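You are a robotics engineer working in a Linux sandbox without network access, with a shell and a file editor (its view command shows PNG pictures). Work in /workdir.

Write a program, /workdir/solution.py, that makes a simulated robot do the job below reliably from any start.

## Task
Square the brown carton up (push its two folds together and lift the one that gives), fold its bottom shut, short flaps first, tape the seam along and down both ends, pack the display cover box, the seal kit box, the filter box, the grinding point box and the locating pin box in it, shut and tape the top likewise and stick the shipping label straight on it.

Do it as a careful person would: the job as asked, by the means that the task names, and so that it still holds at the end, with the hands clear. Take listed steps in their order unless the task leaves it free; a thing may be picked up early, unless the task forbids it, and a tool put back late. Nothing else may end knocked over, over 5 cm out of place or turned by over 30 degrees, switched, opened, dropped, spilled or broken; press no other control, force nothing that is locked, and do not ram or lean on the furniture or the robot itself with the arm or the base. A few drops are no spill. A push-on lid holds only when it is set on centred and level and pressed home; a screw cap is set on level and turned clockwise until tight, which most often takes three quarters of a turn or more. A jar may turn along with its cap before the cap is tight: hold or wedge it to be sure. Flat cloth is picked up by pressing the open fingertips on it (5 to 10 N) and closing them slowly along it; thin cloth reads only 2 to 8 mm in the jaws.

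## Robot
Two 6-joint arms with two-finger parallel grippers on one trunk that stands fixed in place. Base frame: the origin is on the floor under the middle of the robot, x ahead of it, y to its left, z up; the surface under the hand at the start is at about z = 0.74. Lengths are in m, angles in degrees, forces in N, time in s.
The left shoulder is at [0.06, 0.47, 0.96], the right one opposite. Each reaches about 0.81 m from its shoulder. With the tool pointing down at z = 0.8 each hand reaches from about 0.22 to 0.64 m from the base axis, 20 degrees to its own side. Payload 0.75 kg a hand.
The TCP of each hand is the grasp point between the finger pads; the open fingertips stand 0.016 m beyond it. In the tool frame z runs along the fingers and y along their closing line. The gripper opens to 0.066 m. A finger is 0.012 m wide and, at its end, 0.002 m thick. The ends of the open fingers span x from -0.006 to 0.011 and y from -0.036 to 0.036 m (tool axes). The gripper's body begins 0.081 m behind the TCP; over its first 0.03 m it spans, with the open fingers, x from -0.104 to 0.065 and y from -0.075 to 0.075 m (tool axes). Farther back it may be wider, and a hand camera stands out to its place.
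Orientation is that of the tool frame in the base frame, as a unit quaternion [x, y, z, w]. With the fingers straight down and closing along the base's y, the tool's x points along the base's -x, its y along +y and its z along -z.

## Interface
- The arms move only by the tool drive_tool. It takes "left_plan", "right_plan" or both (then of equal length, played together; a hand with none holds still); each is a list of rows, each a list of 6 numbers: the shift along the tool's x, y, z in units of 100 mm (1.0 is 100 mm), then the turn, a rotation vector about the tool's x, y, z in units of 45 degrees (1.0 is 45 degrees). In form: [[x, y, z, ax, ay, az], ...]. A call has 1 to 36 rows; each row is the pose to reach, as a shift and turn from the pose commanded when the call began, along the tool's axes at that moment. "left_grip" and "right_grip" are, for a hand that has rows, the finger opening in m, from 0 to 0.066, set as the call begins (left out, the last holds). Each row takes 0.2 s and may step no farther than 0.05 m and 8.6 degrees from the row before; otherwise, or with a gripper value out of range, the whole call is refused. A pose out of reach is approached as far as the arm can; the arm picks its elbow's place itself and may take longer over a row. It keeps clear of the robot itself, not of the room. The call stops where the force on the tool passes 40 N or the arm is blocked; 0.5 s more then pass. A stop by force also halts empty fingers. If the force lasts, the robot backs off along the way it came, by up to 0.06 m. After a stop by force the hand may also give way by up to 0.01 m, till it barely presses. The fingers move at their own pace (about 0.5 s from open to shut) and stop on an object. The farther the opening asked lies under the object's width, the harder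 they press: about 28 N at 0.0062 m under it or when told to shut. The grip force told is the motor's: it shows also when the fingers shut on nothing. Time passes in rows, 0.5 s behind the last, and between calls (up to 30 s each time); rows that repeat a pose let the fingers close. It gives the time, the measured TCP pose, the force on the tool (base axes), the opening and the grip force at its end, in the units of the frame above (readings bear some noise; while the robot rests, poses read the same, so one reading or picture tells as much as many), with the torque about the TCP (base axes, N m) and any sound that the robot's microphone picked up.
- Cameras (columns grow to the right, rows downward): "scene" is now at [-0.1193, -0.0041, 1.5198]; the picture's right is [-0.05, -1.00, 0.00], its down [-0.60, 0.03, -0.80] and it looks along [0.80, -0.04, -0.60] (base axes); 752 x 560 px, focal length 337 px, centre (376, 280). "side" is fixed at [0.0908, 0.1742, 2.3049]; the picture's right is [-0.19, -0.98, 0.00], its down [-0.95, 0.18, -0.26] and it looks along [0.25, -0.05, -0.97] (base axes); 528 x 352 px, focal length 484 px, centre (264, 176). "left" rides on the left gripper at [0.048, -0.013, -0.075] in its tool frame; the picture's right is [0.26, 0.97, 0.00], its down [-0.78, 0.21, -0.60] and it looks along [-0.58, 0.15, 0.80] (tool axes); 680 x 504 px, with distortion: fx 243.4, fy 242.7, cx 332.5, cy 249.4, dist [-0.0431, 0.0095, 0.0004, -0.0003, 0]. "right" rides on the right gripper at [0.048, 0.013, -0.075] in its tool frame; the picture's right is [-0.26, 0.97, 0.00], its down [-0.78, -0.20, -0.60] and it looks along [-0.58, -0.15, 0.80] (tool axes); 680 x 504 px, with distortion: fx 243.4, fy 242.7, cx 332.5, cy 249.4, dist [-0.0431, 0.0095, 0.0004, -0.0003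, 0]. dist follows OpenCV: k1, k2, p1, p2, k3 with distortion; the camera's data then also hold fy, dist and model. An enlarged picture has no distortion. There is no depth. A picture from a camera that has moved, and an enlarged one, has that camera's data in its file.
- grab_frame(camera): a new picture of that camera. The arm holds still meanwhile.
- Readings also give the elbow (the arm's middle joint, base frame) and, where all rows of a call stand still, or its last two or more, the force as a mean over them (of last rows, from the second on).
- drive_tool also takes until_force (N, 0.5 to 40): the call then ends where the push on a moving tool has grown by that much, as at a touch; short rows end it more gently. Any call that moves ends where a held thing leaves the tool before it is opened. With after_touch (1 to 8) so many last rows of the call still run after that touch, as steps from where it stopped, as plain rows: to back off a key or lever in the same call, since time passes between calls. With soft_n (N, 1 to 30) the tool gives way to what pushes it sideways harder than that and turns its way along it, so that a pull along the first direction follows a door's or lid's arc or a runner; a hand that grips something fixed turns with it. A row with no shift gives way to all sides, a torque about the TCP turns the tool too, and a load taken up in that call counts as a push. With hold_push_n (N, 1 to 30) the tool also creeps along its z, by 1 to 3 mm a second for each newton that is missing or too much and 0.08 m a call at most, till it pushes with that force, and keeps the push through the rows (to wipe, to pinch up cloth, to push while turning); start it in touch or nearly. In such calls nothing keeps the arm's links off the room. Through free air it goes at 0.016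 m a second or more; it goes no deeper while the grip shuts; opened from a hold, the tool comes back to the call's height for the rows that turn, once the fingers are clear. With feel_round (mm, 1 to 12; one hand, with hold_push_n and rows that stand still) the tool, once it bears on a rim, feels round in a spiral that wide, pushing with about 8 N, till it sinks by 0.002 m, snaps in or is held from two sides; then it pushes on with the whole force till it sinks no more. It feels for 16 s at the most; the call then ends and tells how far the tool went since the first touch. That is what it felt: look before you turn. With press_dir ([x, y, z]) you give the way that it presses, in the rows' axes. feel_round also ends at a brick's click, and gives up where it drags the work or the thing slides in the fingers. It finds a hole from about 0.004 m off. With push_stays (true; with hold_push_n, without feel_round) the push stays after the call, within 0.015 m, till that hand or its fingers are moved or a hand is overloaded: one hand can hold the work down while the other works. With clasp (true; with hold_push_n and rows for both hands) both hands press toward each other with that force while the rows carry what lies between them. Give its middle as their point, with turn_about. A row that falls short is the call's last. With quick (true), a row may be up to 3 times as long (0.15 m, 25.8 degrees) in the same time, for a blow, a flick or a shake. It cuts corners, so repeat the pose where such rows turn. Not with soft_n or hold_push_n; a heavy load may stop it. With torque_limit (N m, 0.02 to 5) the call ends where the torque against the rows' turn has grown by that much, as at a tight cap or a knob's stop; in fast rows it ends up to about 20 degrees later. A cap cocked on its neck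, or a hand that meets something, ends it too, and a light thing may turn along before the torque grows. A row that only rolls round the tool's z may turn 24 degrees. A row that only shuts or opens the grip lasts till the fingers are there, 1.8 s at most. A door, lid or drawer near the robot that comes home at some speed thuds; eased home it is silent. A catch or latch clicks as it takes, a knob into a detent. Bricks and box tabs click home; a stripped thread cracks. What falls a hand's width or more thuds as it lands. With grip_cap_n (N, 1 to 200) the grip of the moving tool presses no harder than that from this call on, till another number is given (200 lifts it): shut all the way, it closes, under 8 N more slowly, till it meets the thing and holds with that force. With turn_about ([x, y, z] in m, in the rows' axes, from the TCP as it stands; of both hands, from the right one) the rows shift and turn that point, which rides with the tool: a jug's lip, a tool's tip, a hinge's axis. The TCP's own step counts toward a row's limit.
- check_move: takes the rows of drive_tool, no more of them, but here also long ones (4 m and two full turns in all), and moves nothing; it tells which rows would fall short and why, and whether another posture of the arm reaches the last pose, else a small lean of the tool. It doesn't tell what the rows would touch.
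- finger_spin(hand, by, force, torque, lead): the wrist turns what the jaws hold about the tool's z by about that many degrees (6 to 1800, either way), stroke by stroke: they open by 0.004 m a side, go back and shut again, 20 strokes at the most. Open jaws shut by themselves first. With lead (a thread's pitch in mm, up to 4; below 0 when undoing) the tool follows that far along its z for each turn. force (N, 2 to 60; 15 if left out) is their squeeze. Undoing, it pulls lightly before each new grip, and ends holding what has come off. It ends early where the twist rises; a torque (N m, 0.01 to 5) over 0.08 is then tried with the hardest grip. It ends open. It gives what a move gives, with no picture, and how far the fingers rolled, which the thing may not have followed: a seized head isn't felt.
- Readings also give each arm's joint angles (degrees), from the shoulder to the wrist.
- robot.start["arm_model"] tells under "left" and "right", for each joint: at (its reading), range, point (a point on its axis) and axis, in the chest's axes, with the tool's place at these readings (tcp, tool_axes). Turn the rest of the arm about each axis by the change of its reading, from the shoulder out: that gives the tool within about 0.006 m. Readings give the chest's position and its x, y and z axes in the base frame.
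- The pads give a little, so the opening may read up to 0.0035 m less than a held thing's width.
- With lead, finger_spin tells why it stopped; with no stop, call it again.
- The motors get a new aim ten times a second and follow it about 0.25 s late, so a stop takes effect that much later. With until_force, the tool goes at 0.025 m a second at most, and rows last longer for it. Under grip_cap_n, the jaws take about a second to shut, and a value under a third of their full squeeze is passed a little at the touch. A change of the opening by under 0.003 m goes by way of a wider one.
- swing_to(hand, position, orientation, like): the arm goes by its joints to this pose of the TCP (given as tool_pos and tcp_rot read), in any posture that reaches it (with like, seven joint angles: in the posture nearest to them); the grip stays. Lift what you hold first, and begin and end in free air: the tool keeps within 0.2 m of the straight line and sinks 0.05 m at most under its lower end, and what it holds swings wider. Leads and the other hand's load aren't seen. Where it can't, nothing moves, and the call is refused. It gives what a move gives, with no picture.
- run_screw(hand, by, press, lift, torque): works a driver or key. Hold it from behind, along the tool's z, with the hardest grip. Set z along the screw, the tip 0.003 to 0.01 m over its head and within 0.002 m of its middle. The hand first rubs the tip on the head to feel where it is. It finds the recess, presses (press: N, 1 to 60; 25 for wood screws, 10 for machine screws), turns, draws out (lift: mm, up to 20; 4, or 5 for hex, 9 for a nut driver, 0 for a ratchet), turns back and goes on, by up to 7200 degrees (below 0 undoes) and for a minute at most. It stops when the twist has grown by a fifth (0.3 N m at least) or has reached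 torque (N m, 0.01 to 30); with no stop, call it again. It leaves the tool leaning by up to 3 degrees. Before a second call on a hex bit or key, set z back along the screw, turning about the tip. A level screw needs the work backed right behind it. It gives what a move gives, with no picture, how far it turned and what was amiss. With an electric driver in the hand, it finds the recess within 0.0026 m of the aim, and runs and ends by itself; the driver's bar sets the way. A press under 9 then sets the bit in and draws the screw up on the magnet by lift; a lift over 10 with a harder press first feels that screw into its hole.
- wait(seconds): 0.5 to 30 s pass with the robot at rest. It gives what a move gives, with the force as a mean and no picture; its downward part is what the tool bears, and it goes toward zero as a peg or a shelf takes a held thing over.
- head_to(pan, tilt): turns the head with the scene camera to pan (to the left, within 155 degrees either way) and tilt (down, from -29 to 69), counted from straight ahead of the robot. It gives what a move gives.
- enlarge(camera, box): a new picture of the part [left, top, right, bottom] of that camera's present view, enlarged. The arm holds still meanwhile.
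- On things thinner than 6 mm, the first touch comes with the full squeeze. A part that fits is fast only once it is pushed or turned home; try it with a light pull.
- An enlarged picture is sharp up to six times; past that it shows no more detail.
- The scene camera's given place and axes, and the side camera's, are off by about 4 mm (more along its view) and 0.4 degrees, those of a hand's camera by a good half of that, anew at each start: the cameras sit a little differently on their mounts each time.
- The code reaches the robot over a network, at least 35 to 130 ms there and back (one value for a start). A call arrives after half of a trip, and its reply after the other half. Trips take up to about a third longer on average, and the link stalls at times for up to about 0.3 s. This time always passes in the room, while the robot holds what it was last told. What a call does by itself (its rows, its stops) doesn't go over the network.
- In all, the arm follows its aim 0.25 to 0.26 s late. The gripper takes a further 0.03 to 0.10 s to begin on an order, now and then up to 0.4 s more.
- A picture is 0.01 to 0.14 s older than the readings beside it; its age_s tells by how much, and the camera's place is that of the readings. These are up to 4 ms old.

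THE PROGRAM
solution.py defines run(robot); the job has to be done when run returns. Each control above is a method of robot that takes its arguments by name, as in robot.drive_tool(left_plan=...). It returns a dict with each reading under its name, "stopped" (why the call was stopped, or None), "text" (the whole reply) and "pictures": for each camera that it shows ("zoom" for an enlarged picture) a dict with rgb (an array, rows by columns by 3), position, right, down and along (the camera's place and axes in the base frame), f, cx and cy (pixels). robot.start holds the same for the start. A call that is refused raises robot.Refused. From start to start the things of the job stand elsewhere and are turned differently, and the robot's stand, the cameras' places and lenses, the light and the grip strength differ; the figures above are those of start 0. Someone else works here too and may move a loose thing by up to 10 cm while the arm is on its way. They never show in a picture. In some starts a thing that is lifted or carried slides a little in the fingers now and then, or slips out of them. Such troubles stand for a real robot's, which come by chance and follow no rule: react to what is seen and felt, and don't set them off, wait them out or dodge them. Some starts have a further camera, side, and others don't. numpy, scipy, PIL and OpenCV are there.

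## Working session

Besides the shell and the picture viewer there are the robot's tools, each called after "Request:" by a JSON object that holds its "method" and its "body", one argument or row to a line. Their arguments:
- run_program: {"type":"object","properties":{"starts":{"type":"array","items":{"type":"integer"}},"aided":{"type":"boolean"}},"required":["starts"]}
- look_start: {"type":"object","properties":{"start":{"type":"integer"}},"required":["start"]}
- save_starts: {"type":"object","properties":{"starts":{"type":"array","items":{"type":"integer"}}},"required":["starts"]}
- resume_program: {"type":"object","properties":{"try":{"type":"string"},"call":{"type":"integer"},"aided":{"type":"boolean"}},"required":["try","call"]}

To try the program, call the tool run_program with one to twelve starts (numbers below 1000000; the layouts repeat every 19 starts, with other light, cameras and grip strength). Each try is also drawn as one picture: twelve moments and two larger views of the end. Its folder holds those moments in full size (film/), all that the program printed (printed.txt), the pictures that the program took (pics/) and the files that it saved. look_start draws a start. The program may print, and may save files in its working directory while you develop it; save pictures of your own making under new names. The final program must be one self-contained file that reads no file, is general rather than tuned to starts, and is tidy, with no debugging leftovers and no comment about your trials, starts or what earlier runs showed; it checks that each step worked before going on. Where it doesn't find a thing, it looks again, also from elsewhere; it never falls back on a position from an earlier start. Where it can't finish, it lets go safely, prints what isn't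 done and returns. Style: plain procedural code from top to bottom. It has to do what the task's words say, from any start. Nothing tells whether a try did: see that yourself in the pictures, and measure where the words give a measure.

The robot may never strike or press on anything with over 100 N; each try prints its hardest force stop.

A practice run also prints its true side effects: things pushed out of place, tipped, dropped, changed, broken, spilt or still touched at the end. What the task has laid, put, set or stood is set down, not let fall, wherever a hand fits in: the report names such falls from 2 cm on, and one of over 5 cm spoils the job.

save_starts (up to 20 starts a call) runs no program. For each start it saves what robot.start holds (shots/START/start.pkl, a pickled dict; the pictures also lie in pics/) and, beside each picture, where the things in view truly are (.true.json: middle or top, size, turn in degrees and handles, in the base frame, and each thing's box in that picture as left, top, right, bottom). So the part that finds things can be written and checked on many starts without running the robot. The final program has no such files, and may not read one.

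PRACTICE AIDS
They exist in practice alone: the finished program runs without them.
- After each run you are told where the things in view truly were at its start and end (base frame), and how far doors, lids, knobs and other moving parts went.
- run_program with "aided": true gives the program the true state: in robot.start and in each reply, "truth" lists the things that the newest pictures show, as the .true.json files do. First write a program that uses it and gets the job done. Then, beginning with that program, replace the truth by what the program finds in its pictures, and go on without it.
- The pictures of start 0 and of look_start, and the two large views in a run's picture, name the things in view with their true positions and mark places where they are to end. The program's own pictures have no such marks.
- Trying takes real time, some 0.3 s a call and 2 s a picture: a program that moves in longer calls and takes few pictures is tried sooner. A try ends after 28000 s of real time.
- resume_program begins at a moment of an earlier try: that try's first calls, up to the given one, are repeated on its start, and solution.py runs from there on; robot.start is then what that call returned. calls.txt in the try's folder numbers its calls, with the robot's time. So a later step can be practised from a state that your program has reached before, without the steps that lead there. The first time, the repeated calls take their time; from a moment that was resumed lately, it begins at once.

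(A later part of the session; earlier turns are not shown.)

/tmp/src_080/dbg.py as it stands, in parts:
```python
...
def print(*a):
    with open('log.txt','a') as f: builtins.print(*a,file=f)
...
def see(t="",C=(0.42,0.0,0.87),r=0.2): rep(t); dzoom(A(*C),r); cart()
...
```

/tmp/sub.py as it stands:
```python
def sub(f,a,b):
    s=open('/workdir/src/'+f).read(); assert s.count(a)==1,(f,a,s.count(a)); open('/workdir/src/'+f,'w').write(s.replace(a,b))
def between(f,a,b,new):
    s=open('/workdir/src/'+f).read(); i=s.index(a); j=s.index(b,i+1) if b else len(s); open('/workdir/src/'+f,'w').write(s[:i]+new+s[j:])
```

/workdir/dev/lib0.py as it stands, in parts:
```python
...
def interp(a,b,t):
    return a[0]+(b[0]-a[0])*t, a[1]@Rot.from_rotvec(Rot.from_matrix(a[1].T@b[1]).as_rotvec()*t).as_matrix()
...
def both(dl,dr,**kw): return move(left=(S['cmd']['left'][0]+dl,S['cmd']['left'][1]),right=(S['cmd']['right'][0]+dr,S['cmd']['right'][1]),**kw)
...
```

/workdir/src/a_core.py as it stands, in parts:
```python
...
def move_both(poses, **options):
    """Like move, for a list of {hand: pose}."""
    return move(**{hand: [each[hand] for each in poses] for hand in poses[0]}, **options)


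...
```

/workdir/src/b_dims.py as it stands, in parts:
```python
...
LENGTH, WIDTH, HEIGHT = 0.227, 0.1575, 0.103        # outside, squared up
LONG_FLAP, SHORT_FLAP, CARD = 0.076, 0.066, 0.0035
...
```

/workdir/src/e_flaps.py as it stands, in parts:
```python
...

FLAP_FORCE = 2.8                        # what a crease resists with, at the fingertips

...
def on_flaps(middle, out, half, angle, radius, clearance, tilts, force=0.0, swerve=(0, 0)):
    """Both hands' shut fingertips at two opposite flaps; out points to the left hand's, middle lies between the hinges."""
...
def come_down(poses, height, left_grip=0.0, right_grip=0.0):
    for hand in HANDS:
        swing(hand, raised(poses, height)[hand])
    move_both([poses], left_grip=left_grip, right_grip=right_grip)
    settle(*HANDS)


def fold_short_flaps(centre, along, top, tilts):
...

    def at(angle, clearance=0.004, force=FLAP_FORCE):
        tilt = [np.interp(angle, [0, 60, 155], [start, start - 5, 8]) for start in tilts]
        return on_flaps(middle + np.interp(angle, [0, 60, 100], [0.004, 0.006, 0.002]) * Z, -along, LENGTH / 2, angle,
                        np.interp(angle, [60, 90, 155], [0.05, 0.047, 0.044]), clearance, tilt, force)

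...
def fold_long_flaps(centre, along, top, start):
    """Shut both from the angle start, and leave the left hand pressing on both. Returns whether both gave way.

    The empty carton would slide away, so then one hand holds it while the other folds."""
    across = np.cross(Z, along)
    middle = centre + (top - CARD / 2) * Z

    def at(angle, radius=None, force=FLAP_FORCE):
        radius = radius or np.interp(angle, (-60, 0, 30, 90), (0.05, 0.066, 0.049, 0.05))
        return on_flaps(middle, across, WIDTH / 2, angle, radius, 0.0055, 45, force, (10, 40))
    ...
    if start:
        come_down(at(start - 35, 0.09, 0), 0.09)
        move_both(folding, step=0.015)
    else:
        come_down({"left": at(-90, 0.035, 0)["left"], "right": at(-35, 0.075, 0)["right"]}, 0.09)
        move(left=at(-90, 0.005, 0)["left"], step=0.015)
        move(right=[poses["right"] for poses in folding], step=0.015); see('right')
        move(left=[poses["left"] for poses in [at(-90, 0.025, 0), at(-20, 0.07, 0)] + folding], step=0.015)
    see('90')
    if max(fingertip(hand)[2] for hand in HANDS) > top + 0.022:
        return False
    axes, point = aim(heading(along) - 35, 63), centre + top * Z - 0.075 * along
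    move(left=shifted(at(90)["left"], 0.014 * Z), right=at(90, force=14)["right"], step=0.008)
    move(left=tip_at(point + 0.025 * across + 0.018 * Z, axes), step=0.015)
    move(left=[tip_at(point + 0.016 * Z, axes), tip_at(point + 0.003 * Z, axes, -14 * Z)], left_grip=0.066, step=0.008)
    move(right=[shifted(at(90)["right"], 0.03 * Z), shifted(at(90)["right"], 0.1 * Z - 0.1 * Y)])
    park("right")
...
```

Request:
{"method": "resume_program", "body": {
  "try": "083_start9",
  "call": 131,
  "aided": true
}}

```text
start 9: the program ran to its end; ended at 198 s after 21 calls; force stops 0; side effects: pk carton back bottom is still touched; pk carton front bottom is still touched; picture: runs/086_start9/film.png
truly, at the start (base frame, m): brown carton middle [0.365, 0.125, 0.742], turned -90.0 degrees; display cover box middle [0.272, 0.505, 0.752], turned -140.0 degrees; brown carton inside top [0.32, 0.125, 0.818], turned -90.0 degrees; seal kit box middle [0.482, 0.479, 0.752], turned 111.0 degrees; filter box middle [0.377, 0.296, 0.758], turned -62.0 degrees; grinding point box middle [0.383, 0.47, 0.751], turned 166.0 degrees; locating pin box middle [0.348, -0.465, 0.754], turned 28.0 degrees; shipping label middle [0.5, 0.37, 0.815], turned -90.0 degrees; brown carton back bottom flap middle [0.276, -0.025, 0.751], turned to 0.0 degrees (shut 90.0, open 0.0); brown carton back wall middle [0.365, -0.025, 0.751], turned to 178.0 degrees (shut 90.0, open 0.0); brown carton front bottom flap middle [0.276, 0.125, 0.742], turned to 0.0 degrees (shut 90.0, open 0.0); label feeder middle [0.526, 0.37, 0.777], turned -90.0 degrees; brown carton left bottom flap middle [0.28, 0.16, 0.748], turned to 0.0 degrees (shut 90.0, open 0.0); brown carton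 back top flap middle [0.454, -0.025, 0.751], turned to 0.0 degrees (shut 90.0, open 0.0); brown carton left wall middle [0.365, 0.16, 0.748], turned to 2.0 degrees (shut 90.0, open 0.0); brown carton front top flap middle [0.454, 0.125, 0.742], turned to 0.0 degrees (shut 90.0, open 0.0)
truly, at the end (base frame, m): brown carton middle [0.353, -0.101, 0.866], turned -23.0 degrees; display cover box middle [0.272, 0.505, 0.752], turned -140.0 degrees; brown carton inside top [0.383, -0.03, 0.911], turned -23.0 degrees; seal kit box middle [0.482, 0.479, 0.752], turned 111.0 degrees; filter box middle [0.377, 0.296, 0.758], turned -62.0 degrees; grinding point box middle [0.383, 0.47, 0.751], turned 166.0 degrees; locating pin box middle [0.348, -0.465, 0.754], turned 28.0 degrees; shipping label middle [0.5, 0.37, 0.815], turned -90.0 degrees; brown carton back bottom flap middle [0.404, 0.003, 0.919], turned to 87.5 degrees (shut 90.0, open 0.0); brown carton front bottom flap middle [0.368, -0.065, 0.919], turned to 87.6 degrees (shut 90.0, open 0.0); brown carton right bottom flap middle [0.454, -0.059, 0.913], turned to 89.8 degrees (shut 90.0, open 0.0); brown carton back wall middle [0.419, 0.038, 0.866], turned to 92.6 degrees (shut 90.0, open 0.0); brown carton left bottom flap middle [0.317, -0.004, 0.913], turned to 90.0 degrees (shut 90.0, open 0.0); brown carton left wall middle [0.283, 0.013, 0.866], turned to 87.4 degrees (shut 90.0, open 0.0); brown carton front top flap middle [0.353, -0.1, 0.778], turned to 0.4 degrees (shut 90.0, open 0.0); brown carton back top flap middle [0.419, 0.038, 0.778], turned to 0.9 degrees (shut 90.0, open 0.0)
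truly, parts that move: brown carton back bottom flap turns from 90 (shut) to 0 (open) degrees: 0 at the start, 0 to 87.5 on the way, 87.5 at the end; brown carton back wall turns from 90 (shut) to 0 (open) degrees: 178 at the start, 92.6 to 178 on the way, 92.6 at the end; brown carton front bottom flap turns from 90 (shut) to 0 (open) degrees: 0 at the start, -0.4 to 87.6 on the way, 87.6 at the end; brown carton left bottom flap turns from 90 (shut) to 0 (open) degrees: 0 at the start, 0 to 90 on the way, 90 at the end; brown carton back top flap turns from 90 (shut) to 0 (open) degrees: 0 at the start, 0 to 0.9 on the way, 0.9 at the end; brown carton left wall turns from 90 (shut) to 0 (open) degrees: 2 at the start, 2 to 87.4 on the way, 87.4 at the end; brown carton front top flap turns from 90 (shut) to 0 (open) degrees: 0 at the start, 0 to 1.1 on the way, 0.4 at the end; brown carton right bottom flap turns from 90 (shut) to 0 (open) degrees: 89.8 at the start, 89.8 to 89.8 on the way, 89.8 at the end
```

```bash
cd /workdir; cut -c1-130 runs/086_start9/log.txt
```

```text
a10 l tip [0.417 0.028 0.979] err [ 0. -3. -1.] rot [-0.1  0.2  0. ] F [-4. 10. -1.] w 0.0 q [36. 30. 70. 46. 67.  8.]
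a10 r tip [ 0.356 -0.099  0.979] err [-1. -1. -1.] rot [-0.2  0.2  0.1] F [-7. -8. -1.] w 0.0 q [33. 14. 97. 49. 63. -3.]
 C=([0.352, -0.102, 0.866], -23.0, 90) Fbf=10.1 Ftf=1.1 bbf=10.4 bw=92.6 lbf=90.0 lw=87.4 rbf=89.8 rw=87.4
a20 l tip [0.416 0.023 0.978] err [ 3.  2. -1.] rot [0.1 0.4 0.3] F [-6. 12.  2.] w 0.0 q [37. 31. 70. 45. 67.  9.]
a20 r tip [ 0.36  -0.092  0.976] err [-1. -3. -2.] rot [-0.2  0.2  0.1] F [ -8. -10.   2.] w 0.0 q [34. 15. 95. 49. 63. -2.]
 C=([0.352, -0.101, 0.866], -23.0, 90) Fbf=17.5 Ftf=1.1 bbf=15.9 bw=92.6 lbf=90.0 lw=87.4 rbf=89.8 rw=87.4
a30 l tip [0.411 0.013 0.974] err [ 3.  1. -0.] rot [-0.1  0.1  0.2] F [-5. 11.  2.] w 0.0 q [38. 32. 70. 46. 66.  9.]
a30 r tip [ 0.364 -0.082  0.972] err [-2. -3. -2.] rot [-0.1  0.1  0. ] F [-8. -9.  3.] w 0.0 q [35. 17. 94. 49. 62. -2.]
 C=([0.352, -0.101, 0.866], -23.0, 90) Fbf=27.8 Ftf=1.1 bbf=25.8 bw=92.6 lbf=90.0 lw=87.4 rbf=89.8 rw=87.4
a40 l tip [0.407 0.004 0.968] err [ 3.  0. -0.] rot [0.1 0.5 0.3] F [-5. 10.  4.] w 0.0 q [39. 33. 69. 45. 65. 10.]
a40 r tip [ 0.368 -0.072  0.965] err [-1. -1. -3.] rot [-0.4  0.3  0.2] F [-8. -7.  2.] w 0.0 q [36. 19. 91. 49. 62. -1.]
 C=([0.352, -0.101, 0.866], -23.0, 90) Fbf=40.3 Ftf=1.1 bbf=36.5 bw=92.6 lbf=90.0 lw=87.4 rbf=89.8 rw=87.4
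a50 l tip [ 0.404 -0.003  0.961] err [ 3. -0.  1.] rot [-0.3 -0.   0.5] F [3. 2. 8.] w 0.0 q [40. 33. 70. 46. 63.  9.]
a50 r tip [ 0.372 -0.065  0.958] err [-1. -0. -3.] rot [0.1 0.3 0.2] F [-6. -7.  5.] w 0.0 q [36. 21. 90. 50. 61. -2.]
 C=([0.353, -0.101, 0.866], -23.0, 90) Fbf=49.6 Ftf=0.6 bbf=46.5 bw=92.6 lbf=90.0 lw=87.4 rbf=89.8 rw=87.4
a60 l tip [ 0.401 -0.009  0.953] err [ 2. -2.  2.] rot [-0.4  0.   0.5] F [ 4. -1.  9.] w 0.0 q [41. 34. 70. 46. 61.  9.]
a60 r tip [ 0.374 -0.059  0.951] err [-1.  1. -1.] rot [0.2 0.3 0.2] F [-6. -5.  5.] w 0.0 q [36. 22. 90. 50. 60. -2.]
 C=([0.353, -0.101, 0.866], -23.0, 90) Fbf=58.5 Ftf=0.5 bbf=55.4 bw=92.6 lbf=90.0 lw=87.4 rbf=89.8 rw=87.4
a75 l tip [ 0.398 -0.014  0.938] err [ 1. -3.  1.] rot [-0.5  0.2  0.3] F [ 2. -2.  7.] w 0.0 q [41. 35. 71. 47. 60.  7.]
a75 r tip [ 0.375 -0.054  0.938] err [-1.  2.  1.] rot [0.5 0.1 0.1] F [2. 2. 7.] w 0.0 q [37. 24. 90. 51. 59. -4.]
 C=([0.353, -0.1, 0.866], -23.0, 90) Fbf=72.0 Ftf=0.3 bbf=70.3 bw=92.6 lbf=90.0 lw=87.4 rbf=89.8 rw=87.4
a90 l tip [ 0.397 -0.015  0.921] err [-0. -4. -2.] rot [-0.1  0.5  0.2] F [ 1. -3.  7.] w 0.0 q [42. 36. 72. 48. 58.  6.]
a90 r tip [ 0.375 -0.055  0.923] err [-1.  1.  0.] rot [ 0.1 -0.  -0.2] F [3. 3. 6.] w 0.0 q [37. 25. 92. 52. 57. -5.]
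 C=([0.353, -0.101, 0.866], -23.0, 90) Fbf=87.3 bbf=87.4 btf=0.9 bw=92.6 lbf=90.0 lw=87.4 rbf=89.8 rw=87.4
```

```bash
cd /workdir; python3 - <<'E'
exec(open('/tmp/sub.py').read())
f='src/e_flaps.py'
between(f,'    """Shut both from the angle start, and leave','    see(\'90\')','''    """Shut both from the angle start, and leave the left hand pressing on both. Returns whether both gave way."""
    across = np.cross(Z, along)
    middle = centre + (top - CARD / 2) * Z

    def at(angle, force=LONG_FLAP_FORCE, radius=None):
        radius = radius or np.interp(angle, (-60, 0, 45, 90), (0.055, 0.064, 0.062, 0.052))
        return on_flaps(middle, across, WIDTH / 2, angle, radius, 0.0055, 45, force, (10, 40))

    come_down(at(start - 33, 0, 0.09 if start else 0.076), 0.09)
    move_both([at(start, 0)] + [at(angle) for angle in range(start + 15, 91, 15)] + [at(90, 8)], step=0.015)
''')
sub(f,'FLAP_FORCE = 2.8                        # what a crease resists with, at the fingertips','SHORT_FLAP_FORCE, LONG_FLAP_FORCE = 3.0, 5.5        # what the creases resist with, at the fingertips')
sub(f,'force=FLAP_FORCE','force=SHORT_FLAP_FORCE')
E
sed -n '70,100p' src/e_flaps.py; cat /tmp/sub.py; cut -c1-200 runs/083_start17/log.txt | tail -60
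```

```text
    wait(3)
    move_both([at(angle) for angle in (-90, -60, -40)] + [raised(at(-40), 0.1)])


def fold_long_flaps(centre, along, top, start):
    """Shut both from the angle start, and leave the left hand pressing on both. Returns whether both gave way.

    The empty carton would slide away, so then one hand holds it while the other folds."""
    across = np.cross(Z, along)
    middle = centre + (top - CARD / 2) * Z

    def at(angle, radius=None, force=FLAP_FORCE):
        radius = radius or np.interp(angle, (-60, 0, 30, 90), (0.05, 0.066, 0.049, 0.05))
        return on_flaps(middle, across, WIDTH / 2, angle, radius, 0.0055, 45, force, (10, 40))

    folding = [at(angle) for angle in range(start, 91, 15)] + [at(90, force=8)]
    if start:
        come_down(at(start - 35, 0.09, 0), 0.09)
        move_both(folding, step=0.015)
    else:
        come_down({"left": at(-90, 0.035, 0)["left"], "right": at(-35, 0.075, 0)["right"]}, 0.09)
        move(left=at(-90, 0.005, 0)["left"], step=0.015)
        move(right=[poses["right"] for poses in folding], step=0.015); see('right')
        move(left=[poses["left"] for poses in [at(-90, 0.025, 0), at(-20, 0.07, 0)] + folding], step=0.015)
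    see('90')
    if max(fingertip(hand)[2] for hand in HANDS) > top + 0.022:
        return False
    axes, point = aim(heading(along) - 35, 63), centre + top * Z - 0.075 * along
    move(left=shifted(at(90)["left"], 0.014 * Z), right=at(90, force=14)["right"], step=0.008)
    move(left=tip_at(point + 0.025 * across + 0.018 * Z, axes), step=0.015)
    move(left=[tip_at(point + 0.016 * Z, axes), tip_at(point + 0.003 * Z, axes, -14 * Z)], left_grip=0.066, step=0.008)
def sub(f,a,b):
    s=open('/workdir/src/'+f).read(); assert s.count(a)==1,(f,a,s.count(a)); open('/workdir/src/'+f,'w').write(s.replace(a,b))
def between(f,a,b,new):
    s=open('/workdir/src/'+f).read(); i=s.index(a); j=s.index(b,i+1) if b else len(s); open('/workdir/src/'+f,'w').write(s[:i]+new+s[j:])
calib 18 {'left': array([-0.3295, -0.015 , -0.112 ,  0.7491,  2.9257, -0.    ]), 'right': array([ 1.0547,  0.0244, -0.0114, -1.9901,  1.3641,  0.    ])} [-0.0009  0.0029 -0.0018 -0.0085 -0.1214 -0.450
asides [0.003  0.0019 0.0025]
asides [-0.0008 -0.001  -0.0009]
block white [ 0.4831  0.3112 19.6086] 0.58
block green [  0.5257   0.4264 -40.2172] 0.62
block yellow [ 0.5082  0.5322 53.0224] 0.6
block red [ 0.3726  0.365  59.8594] 0.6
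block blue [  0.548   -0.5292 135.5902] 0.67
block white [ 0.6736  0.265  21.1461] 0.67
match [-0.0039  0.0017  0.      0.      0.      7.4435] 0.468
MARK finding the things 67 t 62.1
 C=([0.437, 0.112, 0.742], -87.0, 0)
slots [  0.341   0.435   0.115 -86.   ]
match [  0.431    0.1121 -86.592 ] 0.236
stance (np.float64(3.454428860738987), (-0.03, (0, 0)))
table l tip [0.392 0.233 0.741] err [-1. -1.  2.] rot [ 0.1  0.1 -0.5] F [-8.  6. 11.] w 0.0 q [ 22.  31. 119.  58.  31. -26.]
table r tip [ 0.418 -0.144  0.748] err [1. 2. 4.] rot [ 0.1 -0.2 -0.4] F [-4. -3.  3.] w 0.0299 q [35. 38. 97. 28. 38. 10.]
rise 0.0008572809219523315
hinge l tip [0.391 0.234 0.743] err [-1.  0. -1.] rot [ 0.2  0.3 -0.4] F [ 1. -0. -5.] w 0.0 q [ 22.  30. 119.  57.  32. -25.]
hinge r tip [ 0.416 -0.142  0.756] err [-0.  0.  1.] rot [ 0.2 -0.3  0.1] F [ 3.  2. -0.] w 0.0299 q [35. 37. 97. 28. 39. 11.]
touch l tip [0.393 0.21  0.745] err [-1. -1.  1.] rot [ 0.2 -0.1 -0.2] F [-4.  7.  4.] w 0.0 q [ 25.  31. 116.  56.  31. -21.]
touch r tip [ 0.415 -0.144  0.754] err [-1. -2. -1.] rot [ 0.1 -0.2  0.1] F [ 4. -0. -0.] w 0.0304 q [35. 37. 97. 28. 39. 10.]
pinch l tip [0.394 0.21  0.744] err [-1. -7.  3.] rot [-0.1 -0.6 -1.1] F [0. 7. 7.] w 0.0 q [ 25.  31. 116.  58.  31. -23.]
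pinch r tip [ 0.417 -0.142  0.757] err [ 1. -0.  3.] rot [ 0.1 -0.2  0.6] F [ -2. -11.  -2.] w 0.032 q [35. 37. 96. 27. 40. 10.]
12 -1
14 2
17 4
26 8
36 15
82 l tip [0.351 0.104 0.751] err [ 1. -4.  5.] rot [-0.3 -0.5  0.1] F [-2.  7.  2.] w 0.0 q [ 39.  34. 113.  73.  28. -26.]
82 r tip [ 0.349 -0.118  0.902] err [-1.  5.  2.] rot [ 0.3 -0.2  0.1] F [5. 0. 2.] w 0.0304 q [ 40.  12. 108.  34.  44.  18.]
133 l tip [0.347 0.208 0.947] err [-3. -1.  1.] rot [0.1 0.  0.1] F [ 0. -0. -4.] w 0.0 q [ 25.  -1. 118.  40.  54.   4.]
133 r tip [ 0.356 -0.006  0.86 ] err [ 6. -6. -1.] rot [-0.4 -0.1 -0.4] F [-6. -6.  9.] w 0.0299 q [50. 30. 88. 28. 42. 32.]
 C=([0.388, -0.013, 0.742], -87.0, 0) Fbf=0.1 Ftf=0.0 bbf=0.0 btf=0.0 bw=45.0 rbf=-0.0 rtf=-0.0 rw=135.0
88 l tip [0.349 0.207 0.95 ] err [-1. -1.  4.] rot [-0.1 -0.5  0.1] F [ 1. -0. -2.] w 0.0 q [ 25.  -1. 117.  40.  54.   4.]
88 r tip [ 0.35  -0.107  0.901] err [0. 0. 0.] rot [-0.2  0.4 -0.2] F [ 4.  5. -1.] w 0.0303 q [ 41.  14. 106.  32.  45.  21.]
 C=([0.385, -0.016, 0.742], -87.0, 0) bbf=0.0 btf=0.0 bw=86.1 lbf=-0.0 lw=93.9 rbf=-0.0 rtf=-0.0 rw=93.9
match [  0.3783  -0.016  -86.5012  92.3037] 0.299
 C=([0.385, -0.016, 0.742], -87.0, 0) bbf=0.0 bw=87.8 lbf=-0.0 ltf=-0.0 lw=92.2 rbf=-0.0 rtf=-0.0 rw=92.2
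MARK squaring up 93 t 107.7
 C=([0.385, -0.016, 0.742], -87.0, 0) bbf=0.0 bw=87.8 lbf=-0.0 ltf=-0.0 lw=92.2 rbf=-0.0 rtf=-0.0 rw=92.2
clamped l tip [0.366 0.1   0.822] err [-1.  1.  3.] rot [-0.2 -0.1  0.3] F [-3. 11. -1.] w 0.0299 q [  32.   29.  121.  106.   47. -146.]
clamped r tip [ 0.38  -0.132  0.818] err [-0. -0. -0.] rot [0.1 0.1 0.1] F [ -2. -12.   1.] w 0.0303 q [  25.   31.  117.   90.   54. -142.]
 C=([0.385, 0.001, 0.744], -87.0, 0) bbf=0.0 bw=102.2 lbf=-0.0 ltf=-0.0 lw=77.8 rbf=-0.0 rtf=-0.0 rw=77.8
turned l tip [0.367 0.101 0.925] err [-12. -13.   3.] rot [-0.1 -0.5 -2.5] F [ 5. -0. -5.] w 0.0299 q [ 26.  31. 119. 110.  79. -63.]
turned r tip [ 0.366 -0.1    0.924] err [-13.  14.   1.] rot [ 0.5 -0.3  2.4] F [ 4.  1. -5.] w 0.0303 q [ 26.  32. 119. 111.  79. -63.]
 C=([0.404, 0.035, 0.742], -103.0, 0) bbf=0.1 btf=0.0 bw=100.8 lbf=-0.0 lw=79.2 rbf=-0.0 rtf=-0.0 rw=79.2
match [  0.3953   0.0208 -93.4887  -3.2399  13.5587  17.1972   1.3828  11.6693] 0.05
match [  0.3941  -0.1067 -83.6614   5.9766   2.2016   1.1265   7.7502 -12.718 ] 0.09
match [  0.3839   0.0022 -82.6102   4.9785 -17.282   17.933    0.835  -10.8094] 0.035
match [  0.3943  -0.094  -83.3813  -2.023    3.865   -1.0655   3.6501 -10.2434] 0.101
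match [  0.3924   0.025  -94.1543   7.7674  12.4006  18.1605   2.6363  14.0458] 0.036
match [  0.3918  -0.1028 -83.35     0.4629 -14.5437 -13.0994   9.3465  17.2152] 0.091
Stopped: the carton is not to be seen. Not done: shutting the bottom, taping the bottom, packing, shutting the top, taping the top, labelling.Traceback (most recent call last):
  File "<stdin>", line 3, in <module>
  File "<string>", line 4, in between
FileNotFoundError: [Errno 2] No such file or directory: '/workdir/src/src/e_flaps.py'
```

```bash
cd /workdir; grep -n "MARK" runs/083_start18/log.txt; tail -32 runs/083_start18/log.txt | cut -c1-200
```

```text
12:MARK finding the things 68 t 59.8
41:MARK squaring up 95 t 104.3
51:MARK stood 106 t 123.2
56:MARK short 120 t 157.1
76:MARK shutting the bottom 171 t 233.2
80:MARK gun 182 t 251.4
127:MARK aside 215 t 284.9
181:MARK taped 253 t 325.2
188:MARK taping the bottom 262 t 346.4
198:MARK over 275 t 371.7
200:MARK spread 285 t 391.2
209:MARK display cover box 302 t 412.8
219:MARK seal kit box 320 t 435.9
230:MARK filter box 337 t 456.5
242:MARK grinding point box 354 t 479.6
255:MARK locating pin box 372 t 500.5
256:MARK packing 372 t 500.5
263:MARK short 388 t 536.6
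268:MARK shutting the top 400 t 556.1
      seal kit box 63 16 z20 yaw -2.0 tilt 0
      filter box -3 36 z47 yaw -2.0 tilt 3
      grinding point box -66 16 z18 yaw -1.0 tilt 0
MARK grinding point box 354 t 479.6
block blue [ 0.4608 -0.4608 35.1179] 0.66
locating pin box cost 0 0 0 0 0.04
under hand [-0.0026 -0.0007 -1.1868] 0.65
grip r tip [ 0.459 -0.462  0.755] err [ 1. -1. -0.] rot [-0.4  0.1 -0.1] F [ 1. -1.  4.] w 0.0393 q [  2.  30. 108.  -1.  43. -32.]
up r tip [ 0.457 -0.462  0.939] err [-1. -1. -4.] rot [-0.4  0.5 -0.3] F [ 0. -0. -4.] w 0.0393 q [  2.  11.  96.  -0.  73. -32.]
put r tip [ 0.412 -0.027  0.784] err [ 3. -5. -1.] rot [-0.7  0.1 -0.3] F [-4. -6.  2.] w 0.0393 q [ 52.  57.  48.  -0.  76. -13.]
      C=([0.389, -0.063, 0.792], 155.0, 90)
      display cover box 2 -0 z17 yaw -2.0 tilt 3
      seal kit box 63 16 z20 yaw -2.0 tilt 0
      filter box -3 36 z47 yaw -2.0 tilt 3
      grinding point box -66 16 z18 yaw -1.0 tilt 0
      locating pin box 4 -34 z43 yaw 1.0 tilt 3
MARK locating pin box 372 t 500.5
MARK packing 372 t 500.5
 C=([0.389, -0.063, 0.792], 155.0, 90)
match [  0.4239   0.0086 -25.5261   1.5287  -2.6927   3.2176 -67.7594 -66.6365] 0.311
155 l tip [0.347 0.047 0.799] err [ 6.  0. -2.] rot [-0.1 -0.3  1. ] F [ 4. -2.  4.] w 0.0 q [ 58.  37.  83.  -6.  53. -53.]
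155 r tip [ 0.496 -0.025  0.795] err [-10.   5.  -6.] rot [-0.7  1.1  0.5] F [-2.  2.  2.] w 0.0 q [ 43.  56.  48.   8.  61. -24.]
 C=([0.388, -0.063, 0.792], 154.0, 90) Fbf=90.1 bw=92.1 lbf=89.8 ltf=150.6 lw=87.9 rbf=89.8 rtf=148.1 rw=87.9
match [  0.4235   0.0085 -25.7283   1.855   87.8358  86.3782 -66.4453 -66.4873] 0.387
MARK short 388 t 536.6
90 l tip [0.438 0.037 0.845] err [ 3.  4. -2.] rot [ 0.1 -0.   0.4] F [ 0.  2. 12.] w 0.0 q [34. 42. 76. 53. 57. -9.]
90 r tip [ 0.411 -0.019  0.846] err [-1. -3. -1.] rot [-0.1  0.3 -0.2] F [-4. -6. 14.] w 0.0 q [38. 41. 80. 54. 54. -8.]
 C=([0.389, -0.064, 0.792], 156.0, 90) Fbf=90.0 Ftf=90.4 bbf=90.0 btf=90.3 bw=92.1 ltf=91.5 lw=87.9 rtf=90.4
match [  0.4208   0.0079 -23.6106   3.2455  89.9012  89.9123  90.2039  89.3283] 0.315
MARK shutting the top 400 t 556.1
 C=([0.389, -0.064, 0.792], 156.0, 90) Ftf=90.5 bbf=90.0 btf=89.8 bw=92.1 ltf=94.5 rbf=89.7 rtf=91.8 rw=87.9
Stopped: the tape gun is not to be seen. Not done: taping the top, labelling.
```

```bash
cd /workdir; python3 - <<'E'
exec(open('/tmp/sub.py').read())
f='e_flaps.py'
between(f,'    """Shut both from the angle start, and leave','    see(\'90\')','''    """Shut both from the angle start, and leave the left hand pressing on both. Returns whether both gave way."""
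    across = np.cross(Z, along)
    middle = centre + (top - CARD / 2) * Z

    def at(angle, force=LONG_FLAP_FORCE, radius=None):
        radius = radius or np.interp(angle, (-60, 0, 45, 90), (0.055, 0.064, 0.062, 0.052))
        return on_flaps(middle, across, WIDTH / 2, angle, radius, 0.0055, 45, force, (10, 40))

    come_down(at(start - 33, 0, 0.09 if start else 0.076), 0.09)
    move_both([at(start, 0)] + [at(angle) for angle in range(start + 15, 91, 15)] + [at(90, 8)], step=0.015)
''')
sub(f,'FLAP_FORCE = 2.8                        # what a crease resists with, at the fingertips','SHORT_FLAP_FORCE, LONG_FLAP_FORCE = 3.0, 5.5        # what the creases resist with, at the fingertips')
sub(f,'force=FLAP_FORCE','force=SHORT_FLAP_FORCE')
sub(f,'at(90, force=14)','at(90, 14)')
E
sed -n '93,106p' runs/083_start17/calls.txt; tail -12 runs/083_start18/calls.txt; python3 - <<'E'
import cv2,glob,numpy as np,os
def zs(run):
    d='/workdir/runs/'+run
    en=[int(l.split()[0]) for l in open(d+'/calls.txt') if l.split()[-1]=='enlarge']
    return dict(zip(en,sorted(glob.glob(d+'/pics/*_zoom.png'),key=lambda f:int(f.split('/')[-1].split('_')[0]))))
a=zs('083_start17'); ks=[k for k in a if 93<k<107][:2]
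im=[cv2.imread(a[k]) for k in ks]
fs=sorted(glob.glob('/workdir/runs/083_start18/pics/*.png'),key=lambda f:int(f.split('/')[-1].split('_')[0]))
print(fs[-12:])
im+=[cv2.imread(f) for f in fs[-6:] ][-2:]
im=[cv2.resize(i,(640,480)) for i in im]
cv2.imwrite('/tmp/a.png',np.vstack([np.hstack(im[:2]),np.hstack(im[2:])]))
E
```

```text
93 107.8 s enlarge
94 110.7 s swing_to
95 113.3 s swing_to
96 114.5 s drive_tool
97 115.3 s drive_tool
98 117.1 s drive_tool
99 117.2 s enlarge
100 122.7 s drive_tool
101 122.8 s enlarge
102 124.8 s drive_tool
103 126.4 s drive_tool
104 128.0 s drive_tool
105 128.1 s enlarge
106 128.6 s enlarge
403 558.7 s head_to
404 558.7 s grab_frame
405 558.8 s grab_frame
406 560.3 s head_to
407 560.3 s grab_frame
408 560.4 s grab_frame
409 561.7 s head_to
410 561.7 s grab_frame
411 563.3 s drive_tool
412 564.1 s drive_tool
413 566.2 s swing_to
414 567.1 s swing_to
['/workdir/runs/083_start18/pics/409_zoom.png', '/workdir/runs/083_start18/pics/410_zoom.png', '/workdir/runs/083_start18/pics/421_zoom.png', '/workdir/runs/083_start18/pics/427_zoom.png', '/workdir/runs/083_start18/pics/433_zoom.png', '/workdir/runs/083_start18/pics/439_zoom.png', '/workdir/runs/083_start18/pics/441_scene.png', '/workdir/runs/083_start18/pics/443_scene.png', '/workdir/runs/083_start18/pics/444_scene.png', '/workdir/runs/083_start18/pics/446_scene.png', '/workdir/runs/083_start18/pics/447_scene.png', '/workdir/runs/083_start18/pics/449_scene.png']
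```

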